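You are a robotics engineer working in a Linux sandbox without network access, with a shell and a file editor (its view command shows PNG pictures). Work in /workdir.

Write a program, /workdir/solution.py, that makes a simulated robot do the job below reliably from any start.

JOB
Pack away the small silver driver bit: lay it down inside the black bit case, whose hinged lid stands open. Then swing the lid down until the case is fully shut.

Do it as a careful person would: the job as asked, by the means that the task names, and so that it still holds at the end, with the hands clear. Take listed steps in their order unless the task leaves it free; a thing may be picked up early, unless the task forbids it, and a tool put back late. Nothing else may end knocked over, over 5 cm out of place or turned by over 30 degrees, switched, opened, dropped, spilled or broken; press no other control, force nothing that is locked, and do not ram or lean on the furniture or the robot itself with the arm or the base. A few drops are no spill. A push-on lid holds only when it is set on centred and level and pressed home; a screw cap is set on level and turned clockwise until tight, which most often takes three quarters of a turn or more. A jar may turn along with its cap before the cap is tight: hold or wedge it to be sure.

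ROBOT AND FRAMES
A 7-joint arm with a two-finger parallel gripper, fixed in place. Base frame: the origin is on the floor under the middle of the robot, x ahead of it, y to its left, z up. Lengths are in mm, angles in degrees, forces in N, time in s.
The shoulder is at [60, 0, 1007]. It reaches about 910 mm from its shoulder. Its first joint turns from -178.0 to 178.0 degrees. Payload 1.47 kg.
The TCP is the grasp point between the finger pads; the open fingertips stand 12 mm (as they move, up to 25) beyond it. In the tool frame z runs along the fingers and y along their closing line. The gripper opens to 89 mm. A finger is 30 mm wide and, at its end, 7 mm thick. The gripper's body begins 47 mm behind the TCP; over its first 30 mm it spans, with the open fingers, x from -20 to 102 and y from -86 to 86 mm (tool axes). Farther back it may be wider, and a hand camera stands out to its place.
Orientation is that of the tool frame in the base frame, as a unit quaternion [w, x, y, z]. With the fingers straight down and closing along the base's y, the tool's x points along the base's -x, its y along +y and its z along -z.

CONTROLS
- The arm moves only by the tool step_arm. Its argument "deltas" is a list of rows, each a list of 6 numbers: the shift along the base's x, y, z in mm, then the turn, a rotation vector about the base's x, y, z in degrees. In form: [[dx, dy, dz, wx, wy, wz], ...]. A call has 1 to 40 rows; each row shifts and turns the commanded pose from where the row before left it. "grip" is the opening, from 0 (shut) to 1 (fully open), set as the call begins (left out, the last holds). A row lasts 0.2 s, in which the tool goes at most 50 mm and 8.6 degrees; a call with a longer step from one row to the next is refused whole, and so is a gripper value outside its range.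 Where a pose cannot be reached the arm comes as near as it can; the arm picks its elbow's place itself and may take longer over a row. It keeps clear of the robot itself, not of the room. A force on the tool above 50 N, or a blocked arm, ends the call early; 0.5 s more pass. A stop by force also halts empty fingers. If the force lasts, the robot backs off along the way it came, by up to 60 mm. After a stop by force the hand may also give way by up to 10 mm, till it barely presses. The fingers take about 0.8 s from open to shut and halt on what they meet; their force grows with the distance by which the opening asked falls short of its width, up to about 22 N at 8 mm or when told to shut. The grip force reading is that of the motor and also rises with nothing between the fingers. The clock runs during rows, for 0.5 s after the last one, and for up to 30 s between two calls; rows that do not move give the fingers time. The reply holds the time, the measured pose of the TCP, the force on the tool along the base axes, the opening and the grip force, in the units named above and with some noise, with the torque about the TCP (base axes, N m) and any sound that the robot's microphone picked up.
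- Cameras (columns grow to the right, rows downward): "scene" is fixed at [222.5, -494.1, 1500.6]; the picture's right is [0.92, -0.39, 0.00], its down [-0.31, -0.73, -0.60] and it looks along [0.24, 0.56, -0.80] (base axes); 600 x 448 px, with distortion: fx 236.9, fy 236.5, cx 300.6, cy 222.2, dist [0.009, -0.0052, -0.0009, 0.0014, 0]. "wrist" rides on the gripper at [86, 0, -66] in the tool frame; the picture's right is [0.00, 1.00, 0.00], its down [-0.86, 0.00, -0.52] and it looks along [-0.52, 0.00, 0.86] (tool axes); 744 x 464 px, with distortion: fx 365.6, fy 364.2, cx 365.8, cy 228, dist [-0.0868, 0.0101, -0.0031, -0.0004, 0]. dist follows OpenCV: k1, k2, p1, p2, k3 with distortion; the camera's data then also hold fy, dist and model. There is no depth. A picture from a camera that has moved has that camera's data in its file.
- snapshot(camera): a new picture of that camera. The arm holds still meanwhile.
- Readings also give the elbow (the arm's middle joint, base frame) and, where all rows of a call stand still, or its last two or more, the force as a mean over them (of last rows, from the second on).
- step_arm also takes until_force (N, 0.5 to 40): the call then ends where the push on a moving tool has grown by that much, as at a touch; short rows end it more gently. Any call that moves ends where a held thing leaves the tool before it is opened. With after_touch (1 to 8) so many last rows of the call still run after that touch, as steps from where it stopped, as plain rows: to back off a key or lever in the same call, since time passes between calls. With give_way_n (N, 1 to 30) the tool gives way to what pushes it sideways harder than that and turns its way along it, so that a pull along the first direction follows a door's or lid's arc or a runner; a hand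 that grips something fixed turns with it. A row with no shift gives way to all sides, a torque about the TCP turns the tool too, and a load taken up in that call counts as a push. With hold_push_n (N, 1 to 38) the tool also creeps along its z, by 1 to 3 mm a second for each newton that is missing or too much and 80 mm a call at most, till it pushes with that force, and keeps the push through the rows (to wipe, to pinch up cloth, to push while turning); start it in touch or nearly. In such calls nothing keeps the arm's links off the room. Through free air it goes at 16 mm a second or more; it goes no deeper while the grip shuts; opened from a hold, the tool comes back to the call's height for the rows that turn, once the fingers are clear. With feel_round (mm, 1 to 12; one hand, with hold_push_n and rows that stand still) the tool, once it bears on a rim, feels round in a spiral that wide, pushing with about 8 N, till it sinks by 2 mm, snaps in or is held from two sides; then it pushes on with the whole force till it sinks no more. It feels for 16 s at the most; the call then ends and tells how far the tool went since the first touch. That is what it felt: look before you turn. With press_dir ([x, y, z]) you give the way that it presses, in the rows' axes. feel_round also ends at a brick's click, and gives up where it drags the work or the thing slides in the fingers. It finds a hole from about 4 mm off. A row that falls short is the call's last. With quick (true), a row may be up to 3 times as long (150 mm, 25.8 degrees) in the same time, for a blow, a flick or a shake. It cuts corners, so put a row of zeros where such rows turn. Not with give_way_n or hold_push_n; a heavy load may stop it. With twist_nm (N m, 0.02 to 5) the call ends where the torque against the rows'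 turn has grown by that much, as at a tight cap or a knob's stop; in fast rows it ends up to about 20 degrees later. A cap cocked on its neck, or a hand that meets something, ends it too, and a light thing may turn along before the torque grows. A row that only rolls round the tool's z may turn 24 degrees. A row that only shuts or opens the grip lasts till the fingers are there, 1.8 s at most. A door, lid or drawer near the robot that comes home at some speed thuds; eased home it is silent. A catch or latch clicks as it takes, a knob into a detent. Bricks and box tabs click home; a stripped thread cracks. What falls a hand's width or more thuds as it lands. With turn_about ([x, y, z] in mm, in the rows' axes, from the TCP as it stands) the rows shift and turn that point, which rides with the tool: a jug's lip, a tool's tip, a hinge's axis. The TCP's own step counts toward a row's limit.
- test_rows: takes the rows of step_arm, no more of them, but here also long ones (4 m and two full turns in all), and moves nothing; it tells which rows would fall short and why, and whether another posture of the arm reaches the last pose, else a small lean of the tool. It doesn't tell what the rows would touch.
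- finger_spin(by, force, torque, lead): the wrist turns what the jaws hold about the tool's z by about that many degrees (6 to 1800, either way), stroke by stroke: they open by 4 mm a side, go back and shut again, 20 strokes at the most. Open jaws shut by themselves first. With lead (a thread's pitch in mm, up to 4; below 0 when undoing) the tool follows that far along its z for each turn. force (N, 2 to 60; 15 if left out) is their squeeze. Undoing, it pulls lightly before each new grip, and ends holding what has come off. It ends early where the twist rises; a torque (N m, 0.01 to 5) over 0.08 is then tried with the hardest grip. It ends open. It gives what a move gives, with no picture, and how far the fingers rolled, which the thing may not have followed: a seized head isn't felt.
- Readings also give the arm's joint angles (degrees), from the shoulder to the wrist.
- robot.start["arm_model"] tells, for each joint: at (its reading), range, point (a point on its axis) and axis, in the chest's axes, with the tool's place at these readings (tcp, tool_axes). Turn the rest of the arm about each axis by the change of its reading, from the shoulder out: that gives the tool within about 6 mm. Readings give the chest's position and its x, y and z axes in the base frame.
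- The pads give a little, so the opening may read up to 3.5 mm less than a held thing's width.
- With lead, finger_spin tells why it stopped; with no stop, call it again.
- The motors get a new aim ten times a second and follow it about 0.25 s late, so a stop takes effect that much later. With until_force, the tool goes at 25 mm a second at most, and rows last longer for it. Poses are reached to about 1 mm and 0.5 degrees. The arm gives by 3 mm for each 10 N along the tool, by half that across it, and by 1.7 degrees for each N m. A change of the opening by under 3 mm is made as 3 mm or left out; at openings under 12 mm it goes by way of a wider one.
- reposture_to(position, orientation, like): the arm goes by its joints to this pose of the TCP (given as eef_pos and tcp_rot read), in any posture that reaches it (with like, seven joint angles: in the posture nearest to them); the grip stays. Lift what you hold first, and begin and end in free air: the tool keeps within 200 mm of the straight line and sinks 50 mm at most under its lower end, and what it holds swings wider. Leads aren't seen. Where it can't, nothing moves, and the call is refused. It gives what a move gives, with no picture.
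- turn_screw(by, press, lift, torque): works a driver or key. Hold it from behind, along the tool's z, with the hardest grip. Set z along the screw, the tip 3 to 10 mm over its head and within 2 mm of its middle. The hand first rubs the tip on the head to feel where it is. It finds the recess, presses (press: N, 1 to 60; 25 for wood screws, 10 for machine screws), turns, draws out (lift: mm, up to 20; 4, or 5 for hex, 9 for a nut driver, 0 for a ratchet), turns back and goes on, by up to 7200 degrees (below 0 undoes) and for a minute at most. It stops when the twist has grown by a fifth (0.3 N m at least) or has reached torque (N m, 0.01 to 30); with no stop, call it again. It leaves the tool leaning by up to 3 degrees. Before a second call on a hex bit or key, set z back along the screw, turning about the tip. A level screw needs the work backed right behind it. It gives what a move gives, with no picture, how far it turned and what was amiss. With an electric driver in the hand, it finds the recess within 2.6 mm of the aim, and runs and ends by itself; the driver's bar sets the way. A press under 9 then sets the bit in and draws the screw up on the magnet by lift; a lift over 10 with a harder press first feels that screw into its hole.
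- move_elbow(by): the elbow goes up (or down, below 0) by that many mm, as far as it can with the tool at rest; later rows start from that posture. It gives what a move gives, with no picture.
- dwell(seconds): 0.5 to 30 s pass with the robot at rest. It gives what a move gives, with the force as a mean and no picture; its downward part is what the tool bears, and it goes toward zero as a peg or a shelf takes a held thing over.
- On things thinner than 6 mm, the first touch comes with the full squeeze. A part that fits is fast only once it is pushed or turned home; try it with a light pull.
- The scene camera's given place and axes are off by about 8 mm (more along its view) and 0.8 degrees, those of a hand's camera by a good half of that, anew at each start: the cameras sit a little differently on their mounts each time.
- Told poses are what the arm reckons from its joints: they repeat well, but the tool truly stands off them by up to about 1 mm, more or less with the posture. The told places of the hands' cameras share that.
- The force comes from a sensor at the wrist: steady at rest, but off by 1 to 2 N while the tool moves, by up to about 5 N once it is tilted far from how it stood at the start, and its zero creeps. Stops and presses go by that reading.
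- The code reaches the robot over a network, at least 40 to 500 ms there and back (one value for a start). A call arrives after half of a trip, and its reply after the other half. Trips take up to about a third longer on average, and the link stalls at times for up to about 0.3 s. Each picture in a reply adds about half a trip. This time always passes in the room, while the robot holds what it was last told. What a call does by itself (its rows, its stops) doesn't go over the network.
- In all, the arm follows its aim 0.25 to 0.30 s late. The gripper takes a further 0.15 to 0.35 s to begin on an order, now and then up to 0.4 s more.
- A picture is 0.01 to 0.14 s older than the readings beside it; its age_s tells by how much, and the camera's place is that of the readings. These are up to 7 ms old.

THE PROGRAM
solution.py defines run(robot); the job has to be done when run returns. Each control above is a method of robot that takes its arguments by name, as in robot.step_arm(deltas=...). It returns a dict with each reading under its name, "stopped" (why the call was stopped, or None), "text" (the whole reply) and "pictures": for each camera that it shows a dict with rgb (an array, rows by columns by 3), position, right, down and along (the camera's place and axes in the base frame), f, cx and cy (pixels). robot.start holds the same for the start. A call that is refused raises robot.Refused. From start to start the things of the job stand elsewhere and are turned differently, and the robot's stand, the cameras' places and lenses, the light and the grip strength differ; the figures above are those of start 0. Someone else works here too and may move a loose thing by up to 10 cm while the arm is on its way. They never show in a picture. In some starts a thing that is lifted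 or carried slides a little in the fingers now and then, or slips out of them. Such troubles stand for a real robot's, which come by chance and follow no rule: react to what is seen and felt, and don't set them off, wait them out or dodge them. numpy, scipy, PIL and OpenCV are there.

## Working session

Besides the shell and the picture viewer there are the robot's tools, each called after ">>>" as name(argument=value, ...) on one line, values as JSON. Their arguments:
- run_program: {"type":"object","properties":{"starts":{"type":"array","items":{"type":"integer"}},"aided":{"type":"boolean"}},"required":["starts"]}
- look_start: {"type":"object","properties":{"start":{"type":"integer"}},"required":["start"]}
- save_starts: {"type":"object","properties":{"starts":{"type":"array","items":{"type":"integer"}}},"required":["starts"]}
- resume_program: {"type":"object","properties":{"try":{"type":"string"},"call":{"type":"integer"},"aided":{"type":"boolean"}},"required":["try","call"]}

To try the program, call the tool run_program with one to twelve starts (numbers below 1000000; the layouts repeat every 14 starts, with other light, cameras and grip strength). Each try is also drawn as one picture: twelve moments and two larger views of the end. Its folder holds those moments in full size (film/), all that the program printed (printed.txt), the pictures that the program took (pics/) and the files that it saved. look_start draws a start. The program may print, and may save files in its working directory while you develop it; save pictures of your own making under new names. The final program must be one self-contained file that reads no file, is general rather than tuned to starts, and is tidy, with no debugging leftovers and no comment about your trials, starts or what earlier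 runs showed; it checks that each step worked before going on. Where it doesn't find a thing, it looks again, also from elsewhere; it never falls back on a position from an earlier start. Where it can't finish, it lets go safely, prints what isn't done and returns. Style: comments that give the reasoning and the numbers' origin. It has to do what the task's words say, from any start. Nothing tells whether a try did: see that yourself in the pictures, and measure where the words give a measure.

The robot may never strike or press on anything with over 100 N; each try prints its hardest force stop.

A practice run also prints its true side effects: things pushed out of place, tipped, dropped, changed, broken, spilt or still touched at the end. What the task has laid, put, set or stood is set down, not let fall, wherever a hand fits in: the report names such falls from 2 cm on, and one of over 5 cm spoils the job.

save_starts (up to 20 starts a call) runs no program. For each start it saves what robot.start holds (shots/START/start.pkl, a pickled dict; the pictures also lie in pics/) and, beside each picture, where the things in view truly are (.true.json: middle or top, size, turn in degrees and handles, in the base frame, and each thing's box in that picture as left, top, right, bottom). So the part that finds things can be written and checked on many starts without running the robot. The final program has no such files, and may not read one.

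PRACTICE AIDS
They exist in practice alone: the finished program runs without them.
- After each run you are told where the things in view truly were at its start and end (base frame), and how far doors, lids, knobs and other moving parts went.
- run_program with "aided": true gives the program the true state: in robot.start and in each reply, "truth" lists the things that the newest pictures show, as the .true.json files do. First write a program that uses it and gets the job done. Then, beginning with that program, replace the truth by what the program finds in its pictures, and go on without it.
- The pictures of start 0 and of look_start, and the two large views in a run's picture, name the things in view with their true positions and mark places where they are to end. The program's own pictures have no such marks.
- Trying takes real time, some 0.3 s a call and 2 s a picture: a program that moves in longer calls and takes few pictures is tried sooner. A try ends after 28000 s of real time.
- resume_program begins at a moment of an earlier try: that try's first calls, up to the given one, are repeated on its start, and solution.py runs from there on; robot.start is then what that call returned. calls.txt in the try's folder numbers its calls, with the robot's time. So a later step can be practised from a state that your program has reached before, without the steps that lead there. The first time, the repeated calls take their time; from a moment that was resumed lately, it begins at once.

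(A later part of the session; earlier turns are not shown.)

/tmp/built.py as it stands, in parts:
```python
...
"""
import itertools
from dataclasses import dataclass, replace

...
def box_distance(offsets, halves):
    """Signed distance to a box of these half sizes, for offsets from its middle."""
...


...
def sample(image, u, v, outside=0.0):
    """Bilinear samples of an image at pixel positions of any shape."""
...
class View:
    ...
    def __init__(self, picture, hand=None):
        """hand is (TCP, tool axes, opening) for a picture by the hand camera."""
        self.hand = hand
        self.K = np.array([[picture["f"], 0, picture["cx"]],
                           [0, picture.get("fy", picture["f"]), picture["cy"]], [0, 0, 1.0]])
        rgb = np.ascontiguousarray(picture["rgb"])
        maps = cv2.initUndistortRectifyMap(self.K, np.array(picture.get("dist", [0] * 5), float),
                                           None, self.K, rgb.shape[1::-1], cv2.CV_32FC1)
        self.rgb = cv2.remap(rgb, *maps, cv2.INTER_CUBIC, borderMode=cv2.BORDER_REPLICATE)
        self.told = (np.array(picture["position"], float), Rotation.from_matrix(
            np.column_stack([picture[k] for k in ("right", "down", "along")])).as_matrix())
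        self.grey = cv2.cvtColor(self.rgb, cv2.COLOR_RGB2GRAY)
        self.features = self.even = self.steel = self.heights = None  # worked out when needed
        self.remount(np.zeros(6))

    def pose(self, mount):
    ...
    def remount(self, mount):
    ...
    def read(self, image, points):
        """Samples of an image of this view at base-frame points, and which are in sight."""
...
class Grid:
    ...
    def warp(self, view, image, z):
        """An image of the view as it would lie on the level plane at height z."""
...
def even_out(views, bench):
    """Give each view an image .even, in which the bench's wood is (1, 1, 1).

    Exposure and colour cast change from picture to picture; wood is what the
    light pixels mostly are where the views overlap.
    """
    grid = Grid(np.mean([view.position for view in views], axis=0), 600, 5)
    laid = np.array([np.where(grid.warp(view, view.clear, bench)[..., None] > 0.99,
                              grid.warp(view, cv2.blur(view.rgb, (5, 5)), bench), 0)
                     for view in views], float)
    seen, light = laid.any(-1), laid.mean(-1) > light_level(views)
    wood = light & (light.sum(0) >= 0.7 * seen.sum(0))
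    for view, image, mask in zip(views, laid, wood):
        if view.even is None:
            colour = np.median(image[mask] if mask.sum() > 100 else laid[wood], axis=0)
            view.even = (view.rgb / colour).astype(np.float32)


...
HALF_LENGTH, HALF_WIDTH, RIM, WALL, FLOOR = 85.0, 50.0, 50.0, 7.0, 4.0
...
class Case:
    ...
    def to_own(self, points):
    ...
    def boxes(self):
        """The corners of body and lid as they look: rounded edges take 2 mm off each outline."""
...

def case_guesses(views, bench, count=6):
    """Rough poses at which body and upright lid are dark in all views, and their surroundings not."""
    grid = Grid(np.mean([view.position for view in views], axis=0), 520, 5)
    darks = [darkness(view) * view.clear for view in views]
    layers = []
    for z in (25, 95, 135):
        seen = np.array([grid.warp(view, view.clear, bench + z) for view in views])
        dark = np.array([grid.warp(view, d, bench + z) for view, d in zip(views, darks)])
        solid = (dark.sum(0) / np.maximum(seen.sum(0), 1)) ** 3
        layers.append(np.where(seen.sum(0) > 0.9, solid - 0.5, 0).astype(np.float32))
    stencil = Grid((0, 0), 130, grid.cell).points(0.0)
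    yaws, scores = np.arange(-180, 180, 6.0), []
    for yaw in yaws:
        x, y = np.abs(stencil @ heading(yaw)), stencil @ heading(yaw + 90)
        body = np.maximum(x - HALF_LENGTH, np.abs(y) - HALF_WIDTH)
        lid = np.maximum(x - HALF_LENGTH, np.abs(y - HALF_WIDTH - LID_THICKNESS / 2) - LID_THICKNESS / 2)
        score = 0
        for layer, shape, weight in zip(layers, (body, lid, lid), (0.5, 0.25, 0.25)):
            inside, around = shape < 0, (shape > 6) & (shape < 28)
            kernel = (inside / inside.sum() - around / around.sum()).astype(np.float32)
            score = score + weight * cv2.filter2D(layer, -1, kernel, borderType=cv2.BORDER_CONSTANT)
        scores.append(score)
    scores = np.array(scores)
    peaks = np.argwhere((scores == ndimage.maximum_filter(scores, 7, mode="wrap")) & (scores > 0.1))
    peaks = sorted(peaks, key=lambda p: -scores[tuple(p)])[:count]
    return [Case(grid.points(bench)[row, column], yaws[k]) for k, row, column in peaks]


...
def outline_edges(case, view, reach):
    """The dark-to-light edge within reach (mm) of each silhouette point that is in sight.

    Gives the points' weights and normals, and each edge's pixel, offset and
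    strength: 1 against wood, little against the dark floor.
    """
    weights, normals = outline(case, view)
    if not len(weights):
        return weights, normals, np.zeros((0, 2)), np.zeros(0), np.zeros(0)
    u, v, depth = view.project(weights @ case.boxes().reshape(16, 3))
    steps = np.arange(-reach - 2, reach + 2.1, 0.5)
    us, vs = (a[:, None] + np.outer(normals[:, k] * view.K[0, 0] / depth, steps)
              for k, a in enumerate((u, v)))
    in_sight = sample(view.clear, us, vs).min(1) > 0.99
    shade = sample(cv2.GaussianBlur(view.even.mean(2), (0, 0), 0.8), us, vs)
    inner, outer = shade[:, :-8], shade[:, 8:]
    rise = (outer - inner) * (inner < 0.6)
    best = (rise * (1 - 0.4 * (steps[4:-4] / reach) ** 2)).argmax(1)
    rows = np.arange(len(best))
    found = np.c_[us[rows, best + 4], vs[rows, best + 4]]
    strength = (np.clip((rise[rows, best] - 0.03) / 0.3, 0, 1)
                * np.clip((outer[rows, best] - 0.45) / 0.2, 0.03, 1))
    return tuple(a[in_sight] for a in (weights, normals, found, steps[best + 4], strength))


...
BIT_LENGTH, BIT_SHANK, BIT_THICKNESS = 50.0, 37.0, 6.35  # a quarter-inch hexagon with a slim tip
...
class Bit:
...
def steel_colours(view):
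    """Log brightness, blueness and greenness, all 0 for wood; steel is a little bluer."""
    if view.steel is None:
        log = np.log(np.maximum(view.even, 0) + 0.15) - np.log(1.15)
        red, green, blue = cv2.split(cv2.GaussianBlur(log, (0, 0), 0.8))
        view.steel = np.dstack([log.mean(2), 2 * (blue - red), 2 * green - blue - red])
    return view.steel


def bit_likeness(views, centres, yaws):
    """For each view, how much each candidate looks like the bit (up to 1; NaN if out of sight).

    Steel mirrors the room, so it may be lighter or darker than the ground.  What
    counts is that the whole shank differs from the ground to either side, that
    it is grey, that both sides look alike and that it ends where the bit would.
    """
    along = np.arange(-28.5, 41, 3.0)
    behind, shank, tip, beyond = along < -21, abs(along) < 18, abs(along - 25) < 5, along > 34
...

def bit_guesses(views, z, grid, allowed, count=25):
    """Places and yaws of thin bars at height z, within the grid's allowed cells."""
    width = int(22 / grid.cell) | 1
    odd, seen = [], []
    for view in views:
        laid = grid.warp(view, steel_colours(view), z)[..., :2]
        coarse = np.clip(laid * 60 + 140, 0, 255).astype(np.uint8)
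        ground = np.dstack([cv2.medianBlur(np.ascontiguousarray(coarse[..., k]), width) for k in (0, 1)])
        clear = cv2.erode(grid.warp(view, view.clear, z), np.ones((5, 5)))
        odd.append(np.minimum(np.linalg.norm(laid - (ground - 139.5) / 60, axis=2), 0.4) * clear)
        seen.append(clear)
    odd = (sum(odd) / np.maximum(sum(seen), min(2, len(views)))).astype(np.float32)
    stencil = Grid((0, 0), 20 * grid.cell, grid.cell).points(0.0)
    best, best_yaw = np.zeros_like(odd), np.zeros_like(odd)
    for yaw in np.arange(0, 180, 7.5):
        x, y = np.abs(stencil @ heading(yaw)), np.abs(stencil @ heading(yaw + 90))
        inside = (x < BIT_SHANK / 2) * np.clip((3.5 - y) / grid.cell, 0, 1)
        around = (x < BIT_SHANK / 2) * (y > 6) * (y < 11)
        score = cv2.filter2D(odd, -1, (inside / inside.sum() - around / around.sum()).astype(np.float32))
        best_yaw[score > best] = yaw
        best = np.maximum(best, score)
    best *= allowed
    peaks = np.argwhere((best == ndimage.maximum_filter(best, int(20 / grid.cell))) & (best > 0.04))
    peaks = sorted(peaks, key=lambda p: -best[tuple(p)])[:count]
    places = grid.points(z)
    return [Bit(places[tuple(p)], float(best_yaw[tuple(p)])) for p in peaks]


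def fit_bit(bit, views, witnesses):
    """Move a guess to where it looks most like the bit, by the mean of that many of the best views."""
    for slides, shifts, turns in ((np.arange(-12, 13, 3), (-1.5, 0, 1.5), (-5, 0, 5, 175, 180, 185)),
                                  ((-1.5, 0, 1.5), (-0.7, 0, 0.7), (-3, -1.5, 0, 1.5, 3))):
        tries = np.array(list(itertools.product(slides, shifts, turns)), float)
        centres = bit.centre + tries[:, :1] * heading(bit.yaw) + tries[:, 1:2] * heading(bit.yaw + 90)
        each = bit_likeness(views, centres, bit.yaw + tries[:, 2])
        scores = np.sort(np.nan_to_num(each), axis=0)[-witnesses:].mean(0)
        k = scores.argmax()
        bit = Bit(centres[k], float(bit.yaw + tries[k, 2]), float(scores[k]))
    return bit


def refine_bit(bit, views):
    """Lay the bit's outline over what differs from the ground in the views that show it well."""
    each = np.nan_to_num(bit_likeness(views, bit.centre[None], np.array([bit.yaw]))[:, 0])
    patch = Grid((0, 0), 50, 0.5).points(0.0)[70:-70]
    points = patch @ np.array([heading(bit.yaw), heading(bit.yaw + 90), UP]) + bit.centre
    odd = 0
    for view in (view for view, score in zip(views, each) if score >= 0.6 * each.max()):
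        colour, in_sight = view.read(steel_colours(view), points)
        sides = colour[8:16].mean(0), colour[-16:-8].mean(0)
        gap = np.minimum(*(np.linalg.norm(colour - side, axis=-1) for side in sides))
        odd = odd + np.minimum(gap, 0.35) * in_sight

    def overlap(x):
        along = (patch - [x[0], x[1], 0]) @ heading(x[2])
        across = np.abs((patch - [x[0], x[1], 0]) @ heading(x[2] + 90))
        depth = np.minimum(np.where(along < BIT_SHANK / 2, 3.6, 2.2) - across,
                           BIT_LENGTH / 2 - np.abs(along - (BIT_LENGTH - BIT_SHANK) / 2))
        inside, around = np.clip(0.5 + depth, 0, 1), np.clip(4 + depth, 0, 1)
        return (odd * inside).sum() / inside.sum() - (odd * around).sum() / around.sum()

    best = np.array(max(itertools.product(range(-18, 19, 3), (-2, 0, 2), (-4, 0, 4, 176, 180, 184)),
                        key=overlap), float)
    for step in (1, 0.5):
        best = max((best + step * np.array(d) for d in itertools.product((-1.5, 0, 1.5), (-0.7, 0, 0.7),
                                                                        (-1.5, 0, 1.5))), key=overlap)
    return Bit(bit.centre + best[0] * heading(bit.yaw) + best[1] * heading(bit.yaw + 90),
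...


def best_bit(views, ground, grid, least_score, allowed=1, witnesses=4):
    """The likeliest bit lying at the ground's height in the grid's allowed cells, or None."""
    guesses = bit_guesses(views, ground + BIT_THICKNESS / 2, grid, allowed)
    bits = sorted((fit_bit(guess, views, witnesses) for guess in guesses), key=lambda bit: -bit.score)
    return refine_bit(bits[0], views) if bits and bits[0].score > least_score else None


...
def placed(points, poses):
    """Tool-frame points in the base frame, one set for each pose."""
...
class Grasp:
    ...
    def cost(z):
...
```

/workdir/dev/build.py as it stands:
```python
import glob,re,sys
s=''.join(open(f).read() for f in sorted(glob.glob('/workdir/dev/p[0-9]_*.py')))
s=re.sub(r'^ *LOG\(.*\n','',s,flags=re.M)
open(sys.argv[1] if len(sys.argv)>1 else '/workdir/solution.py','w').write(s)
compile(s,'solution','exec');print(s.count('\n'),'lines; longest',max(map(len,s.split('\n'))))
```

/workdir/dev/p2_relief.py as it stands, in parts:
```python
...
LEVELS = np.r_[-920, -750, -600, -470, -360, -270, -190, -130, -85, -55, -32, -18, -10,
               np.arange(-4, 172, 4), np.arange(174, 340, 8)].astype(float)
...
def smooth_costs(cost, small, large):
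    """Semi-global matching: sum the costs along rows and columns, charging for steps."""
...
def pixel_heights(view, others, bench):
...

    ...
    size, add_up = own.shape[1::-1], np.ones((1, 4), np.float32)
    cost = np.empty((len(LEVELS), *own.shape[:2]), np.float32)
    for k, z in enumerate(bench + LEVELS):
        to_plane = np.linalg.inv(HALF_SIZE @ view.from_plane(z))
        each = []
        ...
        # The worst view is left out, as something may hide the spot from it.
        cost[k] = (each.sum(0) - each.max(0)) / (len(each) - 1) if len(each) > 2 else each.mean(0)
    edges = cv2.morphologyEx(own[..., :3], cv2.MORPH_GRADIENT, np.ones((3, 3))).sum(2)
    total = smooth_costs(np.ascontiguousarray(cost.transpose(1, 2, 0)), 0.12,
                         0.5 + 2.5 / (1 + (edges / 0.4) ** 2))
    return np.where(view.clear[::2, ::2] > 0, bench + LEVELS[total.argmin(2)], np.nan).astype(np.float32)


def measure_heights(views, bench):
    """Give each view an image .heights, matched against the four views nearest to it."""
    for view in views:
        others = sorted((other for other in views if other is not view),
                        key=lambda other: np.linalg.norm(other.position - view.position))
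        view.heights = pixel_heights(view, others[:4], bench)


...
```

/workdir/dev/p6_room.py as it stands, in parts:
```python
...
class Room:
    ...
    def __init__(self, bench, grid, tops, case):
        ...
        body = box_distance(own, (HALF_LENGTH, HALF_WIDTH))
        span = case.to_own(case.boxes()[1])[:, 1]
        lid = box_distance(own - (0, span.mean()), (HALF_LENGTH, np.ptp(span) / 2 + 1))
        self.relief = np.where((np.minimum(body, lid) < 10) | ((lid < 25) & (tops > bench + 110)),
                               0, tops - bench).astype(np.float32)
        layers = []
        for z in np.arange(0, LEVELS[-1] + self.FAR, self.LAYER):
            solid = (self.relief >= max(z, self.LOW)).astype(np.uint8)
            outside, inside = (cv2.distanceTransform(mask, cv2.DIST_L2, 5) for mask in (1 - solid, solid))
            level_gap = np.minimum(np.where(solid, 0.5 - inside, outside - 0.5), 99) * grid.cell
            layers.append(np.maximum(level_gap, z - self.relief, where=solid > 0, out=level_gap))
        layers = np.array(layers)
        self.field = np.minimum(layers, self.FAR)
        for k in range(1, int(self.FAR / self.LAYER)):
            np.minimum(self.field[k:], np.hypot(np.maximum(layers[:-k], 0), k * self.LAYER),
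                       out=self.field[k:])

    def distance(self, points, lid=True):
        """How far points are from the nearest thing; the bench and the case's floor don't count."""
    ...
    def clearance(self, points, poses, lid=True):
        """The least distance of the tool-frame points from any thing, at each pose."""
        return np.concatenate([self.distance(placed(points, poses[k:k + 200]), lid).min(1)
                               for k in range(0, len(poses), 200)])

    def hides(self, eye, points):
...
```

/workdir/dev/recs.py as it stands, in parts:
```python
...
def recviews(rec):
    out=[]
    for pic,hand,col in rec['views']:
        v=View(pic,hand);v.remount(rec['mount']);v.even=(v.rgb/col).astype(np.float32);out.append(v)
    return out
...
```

```bash
cd /workdir; cp dev/p*.py dev/old/; python - <<'E'
def edit(p,pairs):
    s=open(p).read()
    for a,b in pairs:
        assert s.count(a)==1,(p,s.count(a),a)
        s=s.replace(a,b)
    open(p,'w').write(s)
edit('dev/p1_camera.py',[
('''        self.features = self.even = self.steel = self.heights = None  # worked out when needed
        self.remount(np.zeros(6))
''','''        self.features = self.wood = self.heights = None  # worked out when needed
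        self.remount(np.zeros(6))

    @property
    def even(self):
        """The picture without its exposure and colour cast: the bench's wood is (1, 1, 1)."""
        return self.rgb / self.wood
'''),
('''    """Give each view an image .even, in which the bench's wood is (1, 1, 1).
''','''    """Give each view the colour .wood that the bench has in it.
'''),
('''                     for view in views], float)
''','''                     for view in views], np.uint8)
'''),
('''        if view.even is None:
            colour = np.median(image[mask] if mask.sum() > 100 else laid[wood], axis=0)
            view.even = (view.rgb / colour).astype(np.float32)
''','''        if view.wood is None:
            view.wood = np.median(image[mask] if mask.sum() > 100 else laid[wood], axis=0).astype(np.float32)
''')])
edit('dev/p2_relief.py',[
('''    cost = np.empty((len(LEVELS), *own.shape[:2]), np.float32)
''','''    cost = np.empty((*own.shape[:2], len(LEVELS)), np.float32)
'''),
('        cost[k] = (each','        cost[..., k] = (each'),
('''    total = smooth_costs(np.ascontiguousarray(cost.transpose(1, 2, 0)), 0.12,
                         0.5 + 2.5 / (1 + (edges / 0.4) ** 2))
''','''    total = smooth_costs(cost, 0.12, 0.5 + 2.5 / (1 + (edges / 0.4) ** 2))
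''')])
edit('dev/p3_case.py',[
('''def case_guesses(''','''@functools.lru_cache(maxsize=7)  # a survey's pictures are gone through again and again
def brightness(view):
    return cv2.GaussianBlur(view.even.mean(2), (0, 0), 0.8)


def case_guesses('''),
('sample(cv2.GaussianBlur(view.even.mean(2), (0, 0), 0.8), us, vs)','sample(brightness(view), us, vs)')])
edit('dev/p0_head.py',[('import itertools\n','import functools\nimport itertools\n')])
edit('dev/p4_bit.py',[
('''    if view.steel is None:
        log = np.log(np.maximum(view.even, 0) + 0.15) - np.log(1.15)
        red, green, blue = cv2.split(cv2.GaussianBlur(log, (0, 0), 0.8))
        view.steel = np.dstack([log.mean(2), 2 * (blue - red), 2 * green - blue - red])
    return view.steel
''','''    log = np.log((view.even + 0.15) / 1.15)
    red, green, blue = cv2.split(cv2.GaussianBlur(log, (0, 0), 0.8))
    return np.dstack([log.mean(2), 2 * (blue - red), 2 * green - blue - red])
'''),
('def bit_likeness(views, centres, yaws):','def bit_likeness(images, centres, yaws):'),
('''    for view in views:
        colour, in_sight = view.read(steel_colours(view), points)
        bar,''','''    for view, image in images:
        colour, in_sight = view.read(image, points)
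        bar,'''),
('def bit_guesses(views, z,','def bit_guesses(images, z,'),
('''    odd, seen = [], []
    for view in views:
        laid = grid.warp(view, steel_colours(view), z)[..., :2]
''','''    odd = seen = 0
    for view, image in images:
        laid = grid.warp(view, image, z)[..., :2]
'''),
('''        odd.append(np.minimum(np.linalg.norm(laid - (ground - 139.5) / 60, axis=2), 0.4) * clear)
        seen.append(clear)
    odd = (sum(odd) / np.maximum(sum(seen), min(2, len(views)))).astype(np.float32)
''','''        odd = odd + np.minimum(np.linalg.norm(laid - (ground - np.float32(139.5)) / 60, axis=2), 0.4) * clear
        seen = seen + clear
    odd = odd / np.maximum(seen, min(2, len(images)))
'''),
('''    return [Bit(places[tuple(p)], float''','''    return [Bit(places[tuple(p)].copy(), float'''),
('def fit_bit(bit, views, witnesses):','def fit_bit(bit, images, witnesses):'),
('bit_likeness(views, centres, bit.yaw','bit_likeness(images, centres, bit.yaw'),
('def refine_bit(bit, views):','def refine_bit(bit, images):'),
('bit_likeness(views, bit.centre[None]','bit_likeness(images, bit.centre[None]'),
('''    for view in (view for view, score in zip(views, each) if score >= 0.6 * each.max()):
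        colour, in_sight = view.read(steel_colours(view), points)
''','''    for view, image in itertools.compress(images, each >= 0.6 * each.max()):
        colour, in_sight = view.read(image, points)
'''),
('''    guesses = bit_guesses(views, ground + BIT_THICKNESS / 2, grid, allowed)
    bits = sorted((fit_bit(guess, views, witnesses)''','''    images = [(view, steel_colours(view)) for view in views]
    guesses = bit_guesses(images, ground + BIT_THICKNESS / 2, grid, allowed)
    bits = sorted((fit_bit(guess, images, witnesses)'''),
('refine_bit(bits[0], views)','refine_bit(bits[0], images)')])
edit('dev/p6_room.py',[
('''        layers = []
        for z in np.arange(0, LEVELS[-1] + self.FAR, self.LAYER):
            solid''','''        # The distance field, layer by layer: the nearest thing is beside a point or in a layer under it.
        heights, span = np.arange(0, LEVELS[-1] + self.FAR, self.LAYER), int(self.FAR / self.LAYER)
        self.field = np.full((len(heights), grid.size, grid.size), self.FAR, np.float32)
        for k, z in enumerate(heights):
            solid'''),
('''            layers.append(np.maximum(level_gap, z - self.relief, where=solid > 0, out=level_gap))
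        layers = np.array(layers)
        self.field = np.minimum(layers, self.FAR)
        for k in range(1, int(self.FAR / self.LAYER)):
            np.minimum(self.field[k:], np.hypot(np.maximum(layers[:-k], 0), k * self.LAYER),
                       out=self.field[k:])
''','''            gap = np.where(solid, np.maximum(level_gap, z - self.relief), level_gap)
            for up, layer in enumerate(self.field[k:k + span]):
                np.minimum(layer, np.hypot(np.maximum(gap, 0), up * self.LAYER) if up else gap, out=layer)
'''),
('''        span = case.to_own(case.boxes()[1])[:, 1]
        lid = box_distance(own - (0, span.mean()), (HALF_LENGTH, np.ptp(span) / 2 + 1))
''','''        ys = case.to_own(case.boxes()[1])[:, 1]
        lid = box_distance(own - (0, ys.mean()), (HALF_LENGTH, np.ptp(ys) / 2 + 1))
'''),
('''        return np.concatenate([self.distance(placed(points, poses[k:k + 200]), lid).min(1)
                               for k in range(0, len(poses), 200)])
''','''        return np.concatenate([self.distance(placed(points, poses[k:k + 16]), lid).min(1)
                               for k in range(0, len(poses), 16)])  # small batches spare the memory
''')])
E
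sed -i 's/v.even=(v.rgb\/col).astype(np.float32)/v.wood=np.float32(col)/' dev/recs.py
python dev/build.py /tmp/built.py; time python dev/replay.py /tmp/built.py runs/028_start734570
```

```text
1531 lines; longest 116
imports (91, 91)
calibrate 228/202 2.3s; bench_height 202/202 4.8s; even_out 202/202 0.1s; find_cases 213/213 4.8s; best_bit 255/255 1.9s; measure_heights 254/203 3.9s; height_map 203/203 0.3s; Room 241/241 0.0s; plan_grasps 256/256 1.0s; plan_place 267/267 2.3s; plan_carry 267/267 0.5s; plan_push 267/267 3.2s;
PEAK 267 mount [ 1.42 -0.25  5.08  0.01  0.71  0.42] bench 913.5
case [ 521.27 -335.84  913.5 ] -135.24 90.99 0.822 bit [ 476.33 -530.38  916.67] 34.25 0.772 relief 1009676.0
grasp [ 461.45 -540.51  919.16 -133.75  -14.95    4.62] 34.70 place [ 512.82 -327.32  918.6   114.76    3.91   -3.7 ] carry 1113.5 push [ 593.84 -409.02 1037.59  -36.05   -3.19   -4.17]
real	0m23.189s
user	0m25.839s
sys	0m0.712s
```

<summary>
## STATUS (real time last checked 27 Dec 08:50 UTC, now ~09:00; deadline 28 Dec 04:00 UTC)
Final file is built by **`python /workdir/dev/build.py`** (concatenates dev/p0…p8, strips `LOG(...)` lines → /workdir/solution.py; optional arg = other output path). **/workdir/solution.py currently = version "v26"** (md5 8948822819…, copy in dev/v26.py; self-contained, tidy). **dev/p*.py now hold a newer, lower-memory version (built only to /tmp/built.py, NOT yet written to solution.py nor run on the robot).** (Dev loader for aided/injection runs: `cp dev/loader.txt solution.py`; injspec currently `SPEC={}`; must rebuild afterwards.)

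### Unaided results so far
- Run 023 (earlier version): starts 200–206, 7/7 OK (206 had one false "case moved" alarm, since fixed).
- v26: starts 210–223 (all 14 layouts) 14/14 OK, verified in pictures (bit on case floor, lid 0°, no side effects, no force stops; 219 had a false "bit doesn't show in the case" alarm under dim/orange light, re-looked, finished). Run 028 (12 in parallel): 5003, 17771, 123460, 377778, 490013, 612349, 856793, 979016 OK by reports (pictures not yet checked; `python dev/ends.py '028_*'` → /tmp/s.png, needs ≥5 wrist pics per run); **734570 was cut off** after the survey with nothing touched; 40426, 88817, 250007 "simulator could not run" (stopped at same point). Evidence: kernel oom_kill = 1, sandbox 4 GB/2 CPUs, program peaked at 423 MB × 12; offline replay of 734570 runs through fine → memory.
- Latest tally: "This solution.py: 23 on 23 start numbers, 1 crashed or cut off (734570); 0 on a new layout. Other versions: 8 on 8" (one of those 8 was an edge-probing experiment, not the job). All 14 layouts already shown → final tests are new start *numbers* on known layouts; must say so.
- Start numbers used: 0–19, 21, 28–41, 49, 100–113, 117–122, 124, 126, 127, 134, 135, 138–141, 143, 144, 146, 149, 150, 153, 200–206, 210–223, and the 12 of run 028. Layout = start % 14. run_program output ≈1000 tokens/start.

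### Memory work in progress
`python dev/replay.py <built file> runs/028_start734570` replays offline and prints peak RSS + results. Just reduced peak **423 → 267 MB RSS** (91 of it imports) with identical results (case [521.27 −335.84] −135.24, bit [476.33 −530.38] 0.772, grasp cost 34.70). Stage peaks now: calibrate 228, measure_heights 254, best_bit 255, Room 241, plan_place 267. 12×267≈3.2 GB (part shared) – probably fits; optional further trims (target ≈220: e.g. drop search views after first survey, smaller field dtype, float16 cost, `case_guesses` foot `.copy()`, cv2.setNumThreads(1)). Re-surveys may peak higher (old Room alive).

```bash
cd /workdir; python dev/build.py /tmp/built.py; sed -n 1,420p /tmp/built.py
```

```text
1531 lines; longest 116
"""Lay the driver bit in the open bit case, then swing the lid shut.

Plan: photograph the bench from above with the hand camera; from those pictures
calibrate that camera, map the heights of everything on the bench and find the
case and the bit; pick the bit up, lay it on the case's floor, push the lid
over and press it home.  Every step is checked by sight or touch.

Lengths are in mm, angles in degrees, forces in N, all in the base frame unless
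the tool frame is named.
"""
import functools
import itertools
from dataclasses import dataclass, replace

import cv2
import numpy as np
from scipy import ndimage
from scipy.optimize import least_squares
from scipy.spatial.transform import Rotation

UP = np.array([0.0, 0.0, 1.0])


# ------------------------------------------------------------------ geometry

def unit(v):
    v = np.asarray(v, float)
    return v / np.linalg.norm(v, axis=-1, keepdims=True)


def heading(degrees):
    """The level unit vector at that angle (or each of those angles) from the base's x."""
    angle = np.radians(degrees)
    return np.stack([np.cos(angle), np.sin(angle), 0 * angle], -1)


def bearing(v):
    return float(np.degrees(np.arctan2(v[1], v[0])))


def wrapped(degrees):
    return (degrees + 180) % 360 - 180


def level(v):
    return np.array([v[0], v[1], 0.0])


def turn(axis, degrees):
    return Rotation.from_rotvec(np.radians(degrees) * unit(axis)).as_matrix()


def box_corners(xs, ys, zs):
    return np.array(list(itertools.product(xs, ys, zs)), float)


def box_distance(offsets, halves):
    """Signed distance to a box of these half sizes, for offsets from its middle."""
    beyond = np.abs(offsets) - halves
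    return np.linalg.norm(np.maximum(beyond, 0), axis=-1) + np.minimum(beyond.max(-1), 0)


def box_points(xs, ys, zs, step):
    """Points on the faces of an axis-parallel box, about a step apart."""
    ticks = [np.linspace(a, b, int(np.ceil((b - a) / step)) + 1) for a, b in (xs, ys, zs)]
    grid = np.stack(np.meshgrid(*ticks, indexing="ij"), -1)
    shell = np.ones(grid.shape[:3], bool)
    shell[1:-1, 1:-1, 1:-1] = False
    return grid[shell]


# ---------------------------------------------------------------- hand shape

FULL_OPENING = 89.0


def tip_length(opening):
    """How far the fingertips stand beyond the TCP.

    Each finger rides on a 55 mm link, which swings it from 12 mm out when open
    to 25 mm out when nearly shut.
    """
    return np.sqrt(55.0 ** 2 - (opening / 2 - 9.0) ** 2) - 30.0


def finger_boxes(opening):
    """Boxes (x, y and z ranges in the tool frame) round both fingers and their links."""
    gap, tip = opening / 2, tip_length(opening)
    # 30 mm wide and 7 mm thick at the end; the rest is the hand's profile, felt against an edge.
    one = [((-15, 15), (gap, gap + 7), (tip - 7.5, tip)),
           ((-16, 16), (gap, gap + 17), (tip - 44, tip - 7.5)),
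           ((-16, 16), (gap, gap + 23), (tip - 50, tip - 44)),
           ((-16, 16), (gap, gap + 29), (tip - 56, tip - 50)),
           ((-16, 16), (gap, gap + 41), (tip - 60, tip - 56)),
           ((-10, 10), (gap, gap + 52), (tip - 85, tip - 60))]
    return one + [(x, (-y[1], -y[0]), z) for x, y, z in one]


# Behind the fingers, measured likewise and off pictures: the gripper's body, the
# box on its back, the camera and its stalk, the cable plug and the wrist's tube.
BODY_BOXES = [((-22, 28), (-50, 50), (-82, -47)),
              ((-37, 37), (-49, 49), (-150, -82)),
              ((-56, -22), (-18, 18), (-118, -82)),
              ((62, 107), (-23, 23), (-100, -64)),
              ((35, 66), (-8, 8), (-122, -86)),
              ((-12, 12), (-52, -35), (-170, -145)),
              ((-40, 40), (-40, 40), (-290, -150))]


def hand_points(opening):
    """Points on the outside of the whole hand, closer together on the fingers."""
    boxes = finger_boxes(opening) + BODY_BOXES
    points = np.vstack([box_points(*box, 15 if box in BODY_BOXES else 9) for box in boxes])
    low, high = np.moveaxis(np.array(boxes, float), 2, 0)
    return points[~((points[:, None] > low) & (points[:, None] < high)).all(2).any(1)]


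# ------------------------------------------------------------------- cameras

def sample(image, u, v, outside=0.0):
    """Bilinear samples of an image at pixel positions of any shape."""
    shape, count, width = np.shape(u), np.size(u), 1024
    maps = [np.resize(np.clip(a, -1e4, 1e4).astype(np.float32), (-(-count // width), width))
            for a in (u, v)]
    out = cv2.remap(image, *maps, cv2.INTER_LINEAR, borderValue=(outside,) * 4)
    return out.reshape(-1, *image.shape[2:])[:count].reshape(shape + image.shape[2:])


class View:
    """One picture, freed of lens distortion, with its camera's pose."""

    def __init__(self, picture, hand=None):
        """hand is (TCP, tool axes, opening) for a picture by the hand camera."""
        self.hand = hand
        self.K = np.array([[picture["f"], 0, picture["cx"]],
                           [0, picture.get("fy", picture["f"]), picture["cy"]], [0, 0, 1.0]])
        rgb = np.ascontiguousarray(picture["rgb"])
        maps = cv2.initUndistortRectifyMap(self.K, np.array(picture.get("dist", [0] * 5), float),
                                           None, self.K, rgb.shape[1::-1], cv2.CV_32FC1)
        self.rgb = cv2.remap(rgb, *maps, cv2.INTER_CUBIC, borderMode=cv2.BORDER_REPLICATE)
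        self.told = (np.array(picture["position"], float), Rotation.from_matrix(
            np.column_stack([picture[k] for k in ("right", "down", "along")])).as_matrix())
        self.grey = cv2.cvtColor(self.rgb, cv2.COLOR_RGB2GRAY)
        self.features = self.wood = self.heights = None  # worked out when needed
        self.remount(np.zeros(6))

    @property
    def even(self):
        """The picture without its exposure and colour cast: the bench's wood is (1, 1, 1)."""
        return self.rgb / self.wood

    def pose(self, mount):
        """Place and axes, given the mount's error (shift and turn in the camera's axes)."""
        position, axes = self.told
        return (position + axes @ mount[:3],
                axes @ Rotation.from_rotvec(np.radians(mount[3:])).as_matrix())

    def remount(self, mount):
        self.position, self.axes = self.pose(mount)
        self.clear = np.zeros(self.rgb.shape[:2], np.float32)
        self.clear[2:-2, 2:-2] = 1
        if self.hand is not None:
            # Blank out the fingers: widely while the mount's error is unknown.
            tcp, axes, opening = self.hand
            margin = 2.5 if mount.any() else 8.0
            for box in finger_boxes(opening):
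                corners = box_corners(*[(a - margin, b + margin) for a, b in box])
                u, v, _ = self.project(corners @ axes.T + tcp)
                outline = cv2.convexHull(np.c_[u, v].clip(-3000, 3000).astype(np.int32))
                cv2.fillConvexPoly(self.clear, outline, 0)

    def project(self, points):
        c = (points - self.position) @ self.axes
        depth = np.maximum(c[..., 2], 1e-3)
        return (self.K[0, 0] * c[..., 0] / depth + self.K[0, 2],
                self.K[1, 1] * c[..., 1] / depth + self.K[1, 2], depth)

    def rays(self, u, v):
        c = np.stack([(u - self.K[0, 2]) / self.K[0, 0], (v - self.K[1, 2]) / self.K[1, 1],
                      np.ones(np.shape(u))], -1)
        return c @ self.axes.T

    def from_plane(self, z):
        """The homography from (x, y, 1) on the level plane at height z to pixels."""
        return self.K @ self.axes.T @ np.column_stack([[1, 0, 0], [0, 1, 0], UP * z - self.position])

    def read(self, image, points):
        """Samples of an image of this view at base-frame points, and which are in sight."""
        u, v, _ = self.project(points)
        return sample(image, u, v), sample(self.clear, u, v) > 0.99


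def matched_pixels(a, b):
    """Pixel positions of the SIFT features that two views share."""
    for view in (a, b):
        if view.features is None:
            # The low threshold admits wood grain; the precise upscale avoids a quarter-pixel bias.
            sift = cv2.SIFT_create(1200, 3, 0.012, 10, 1.6, True)
            keys, codes = sift.detectAndCompute(view.grey, view.clear.astype(np.uint8))
            view.features = np.array([k.pt for k in keys]).reshape(-1, 2), codes
    if min(len(a.features[0]), len(b.features[0])) < 2:
        return np.zeros((0, 2)), np.zeros((0, 2))
    pairs = cv2.BFMatcher().knnMatch(a.features[1], b.features[1], k=2)
    good = np.array([(m.queryIdx, m.trainIdx) for m, n in pairs if m.distance < 0.75 * n.distance],
                    int).reshape(-1, 2)
    return a.features[0][good[:, 0]], b.features[0][good[:, 1]]


def calibrate(views):
    """The hand camera's mounting error, from features that the views share.

    The rays to one feature from two views have to meet; the error that makes
    them miss least is taken, held to its stated size (5 mm, 0.5 degrees).
    """
    pairs = []
    for i, j in itertools.combinations(range(len(views)), 2):
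        a, b = views[i], views[j]
        if 30 < np.linalg.norm(a.position - b.position) < 420:
            pa, pb = matched_pixels(a, b)
            pairs.append((i, j, unit(a.rays(*pa.T) @ a.axes), unit(b.rays(*pb.T) @ b.axes)))
    spread = np.array([5, 5, 5, 0.5, 0.5, 0.5])

    def misses(mount):
        poses = [view.pose(mount) for view in views]
        out = [mount / spread * 0.7]
        for i, j, ra, rb in pairs:
            base = unit(poses[j][0] - poses[i][0])
            na, nb = np.cross(base, ra @ poses[i][1].T), np.cross(base, rb @ poses[j][1].T)
            size = np.sqrt((na ** 2).sum(1) + (nb ** 2).sum(1))
            out.append(views[0].K[0, 0] * (np.cross(na, nb) @ base) / size)  # in pixels
        return np.concatenate(out)

    mount = np.zeros(6)
    for tolerance in (3.0, 0.6):
        mount = least_squares(misses, mount, loss="cauchy", f_scale=tolerance, x_scale=spread).x
    return mount


class Grid:
    """A level raster: cell (row, column) lies at corner + cell * (column, row)."""

    def __init__(self, centre, half, cell):
        self.cell, self.size = cell, int(2 * half / cell) + 1
        self.corner = np.array(centre[:2], float) - half
        self.to_base = np.array([[cell, 0, self.corner[0]], [0, cell, self.corner[1]], [0, 0, 1.0]])

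    def points(self, z):
        ticks = np.arange(self.size) * self.cell
        x, y = np.meshgrid(self.corner[0] + ticks, self.corner[1] + ticks)
        return np.stack([x, y, np.broadcast_to(z, x.shape)], -1)

    def index(self, points):
        """Column and row of base-frame points."""
        return tuple((points[..., k] - self.corner[k]) / self.cell for k in (0, 1))

    def warp(self, view, image, z):
        """An image of the view as it would lie on the level plane at height z."""
        return cv2.warpPerspective(image, view.from_plane(z) @ self.to_base, (self.size,) * 2,
                                   flags=cv2.INTER_LINEAR | cv2.WARP_INVERSE_MAP)


def light_level(views):
    """The grey level that parts the bench's pale wood from the floor and from most things.

    Exposure varies by about a fifth from picture to picture; the floor is under half as bright.
    """
    return 0.6 * max(np.percentile(view.grey, 85) for view in views)


def bench_height(views):
    """The height at which the views agree best about the wood's grain."""
    grid = Grid(np.mean([view.position for view in views], axis=0), 550, 2.5)
    light, grains = light_level(views), []
    for view in views:
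        grey = view.grey.astype(np.float32)
        fine = cv2.GaussianBlur(grey, (0, 0), 1.2) - cv2.GaussianBlur(grey, (0, 0), 4)
        fine /= np.sqrt(cv2.GaussianBlur(fine ** 2, (0, 0), 6) + 0.5)
        grains.append(fine * (grey > light) * view.clear)

    def agreement(z):
        laid = [grid.warp(view, grain, z) for view, grain in zip(views, grains)]
        return float((sum(laid) ** 2 - sum(a ** 2 for a in laid)).sum())

    lowest = min(view.position[2] for view in views)
    best = max(np.arange(600, lowest - 150, 4.0), key=agreement)
    return float(max(best + np.arange(-4, 4.1, 0.5), key=agreement))


def even_out(views, bench):
    """Give each view the colour .wood that the bench has in it.

    Exposure and colour cast change from picture to picture; wood is what the
    light pixels mostly are where the views overlap.
    """
    grid = Grid(np.mean([view.position for view in views], axis=0), 600, 5)
    laid = np.array([np.where(grid.warp(view, view.clear, bench)[..., None] > 0.99,
                              grid.warp(view, cv2.blur(view.rgb, (5, 5)), bench), 0)
                     for view in views], np.uint8)
    seen, light = laid.any(-1), laid.mean(-1) > light_level(views)
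    wood = light & (light.sum(0) >= 0.7 * seen.sum(0))
    for view, image, mask in zip(views, laid, wood):
        if view.wood is None:
            view.wood = np.median(image[mask] if mask.sum() > 100 else laid[wood], axis=0).astype(np.float32)


# ------------------------------------------------------ heights on the bench

# Heights over the bench that are tried for each pixel: closely spaced where the
# hand will work, sparsely for the tallest things and for the floor far below.
LEVELS = np.r_[-920, -750, -600, -470, -360, -270, -190, -130, -85, -55, -32, -18, -10,
               np.arange(-4, 172, 4), np.arange(174, 340, 8)].astype(float)
HALF_SIZE = np.diag([0.5, 0.5, 1])


def smooth_costs(cost, small, large):
    """Semi-global matching: sum the costs along rows and columns, charging for steps."""
    total = np.zeros_like(cost)
    for axis, way in itertools.product((0, 1), (1, -1)):
        lines, sums, jumps = (np.moveaxis(a, axis, 0)[::way] for a in (cost, total, large))
        run = np.zeros_like(lines[0])
        for line, out, jump in zip(lines, sums, jumps):
            run -= run.min(1, keepdims=True)
            best = np.minimum(run, jump[:, None])
            best[:, 1:] = np.minimum(best[:, 1:], run[:, :-1] + small)
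            best[:, :-1] = np.minimum(best[:, :-1], run[:, 1:] + small)
            run = line + best
            out += run
    return total


def pixel_heights(view, others, bench):
    """The height of what each pixel shows, by a plane sweep at half resolution."""
    def prepared(v):
        colour = np.sqrt(cv2.pyrDown(v.even))
        grey = colour.mean(2)
        fine = grey - cv2.GaussianBlur(grey, (0, 0), 2)
        fine /= np.sqrt(cv2.GaussianBlur(fine ** 2, (0, 0), 2) + 0.006 ** 2)
        # Shading differs between views far more than hue and fine texture do.
        channels = np.dstack([3 * grey, 8 * (colour[..., 0] - colour[..., 2]),
                              8 * (colour[..., 1] - grey), 0.25 * fine])
        return np.where(v.clear[::2, ::2, None] > 0, channels, 100).astype(np.float32)

    own, sources = prepared(view), [prepared(other) for other in others]
    size, add_up = own.shape[1::-1], np.ones((1, 4), np.float32)
    cost = np.empty((*own.shape[:2], len(LEVELS)), np.float32)
    for k, z in enumerate(bench + LEVELS):
        to_plane = np.linalg.inv(HALF_SIZE @ view.from_plane(z))
        each = []
        for other, source in zip(others, sources):
            laid = cv2.warpPerspective(source, HALF_SIZE @ other.from_plane(z) @ to_plane, size,
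                                       flags=cv2.INTER_LINEAR | cv2.WARP_INVERSE_MAP,
                                       borderValue=(100,) * 4)
            gap = cv2.transform(cv2.absdiff(own, laid), add_up)
            # Out of the other's sight costs about as much as a poor match.
            each.append(cv2.blur(np.where(gap > 20, np.float32(0.45), np.minimum(gap, 1)), (3, 3)))
        each = np.array(each)
        # The worst view is left out, as something may hide the spot from it.
        cost[..., k] = (each.sum(0) - each.max(0)) / (len(each) - 1) if len(each) > 2 else each.mean(0)
    edges = cv2.morphologyEx(own[..., :3], cv2.MORPH_GRADIENT, np.ones((3, 3))).sum(2)
    total = smooth_costs(cost, 0.12, 0.5 + 2.5 / (1 + (edges / 0.4) ** 2))
    return np.where(view.clear[::2, ::2] > 0, bench + LEVELS[total.argmin(2)], np.nan).astype(np.float32)


def measure_heights(views, bench):
    """Give each view an image .heights, matched against the four views nearest to it."""
    for view in views:
        others = sorted((other for other in views if other is not view),
                        key=lambda other: np.linalg.norm(other.position - view.position))
        view.heights = pixel_heights(view, others[:4], bench)


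def height_map(views, bench, grid):
    """The top of whatever stands on each cell of the grid.

    Each view votes on each point in space: free where it sees past the point,
    solid where it sees a surface at the point, and weakly solid behind that.
    Only what is joined to the bench counts, which drops false matches in mid-air.
    """
    top = np.full((grid.size,) * 2, bench, np.float32)
    standing = np.ones(top.shape, np.uint8)
    for z in bench + LEVELS[LEVELS >= 8]:
        seen = np.array([cv2.warpPerspective(
            view.heights, HALF_SIZE @ view.from_plane(z) @ grid.to_base, top.shape,
            flags=cv2.INTER_NEAREST | cv2.WARP_INVERSE_MAP, borderValue=np.nan) for view in views]) - z
        free, hidden = (seen < -5).sum(0), (seen >= 22).sum(0)
        hits = np.isfinite(seen).sum(0) - free - hidden
        standing = cv2.dilate(standing, np.ones((3, 3))) * (hits + hidden >= 0.6 * free)
        solid = standing * ((hits + 0.35 * hidden > free) & (hits >= 2))
        # High up, few views overlap, so it takes a wider patch to be believed.
        top[ndimage.binary_opening(solid, np.ones((2, 2) if z < bench + 165 else (5, 5)))] = z
    return top


# ------------------------------------------------------------------ the case

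# The case's measures; its x runs along the hinge and its y points at the hinge.
HALF_LENGTH, HALF_WIDTH, RIM, WALL, FLOOR = 85.0, 50.0, 50.0, 7.0, 4.0
LID_THICKNESS, LID_TAB = 14.0, 7.0


@dataclass
class Case:
    foot: np.ndarray    # the middle of its underside
    yaw: float
    lid: float = 90.0   # how far the lid stands open
    fit: float = 0.0    # the share of its outline that the pictures confirm

    @property
    def axes(self):
        return np.column_stack([heading(self.yaw), heading(self.yaw + 90), UP])

    def to_base(self, points):
        return np.asarray(points, float) @ self.axes.T + self.foot

    def to_own(self, points):
        return (points - self.foot) @ self.axes

    @property
    def lid_axes(self):
        """Along the hinge, from the hinge to the lid's free edge, and out of the lid's top."""
```

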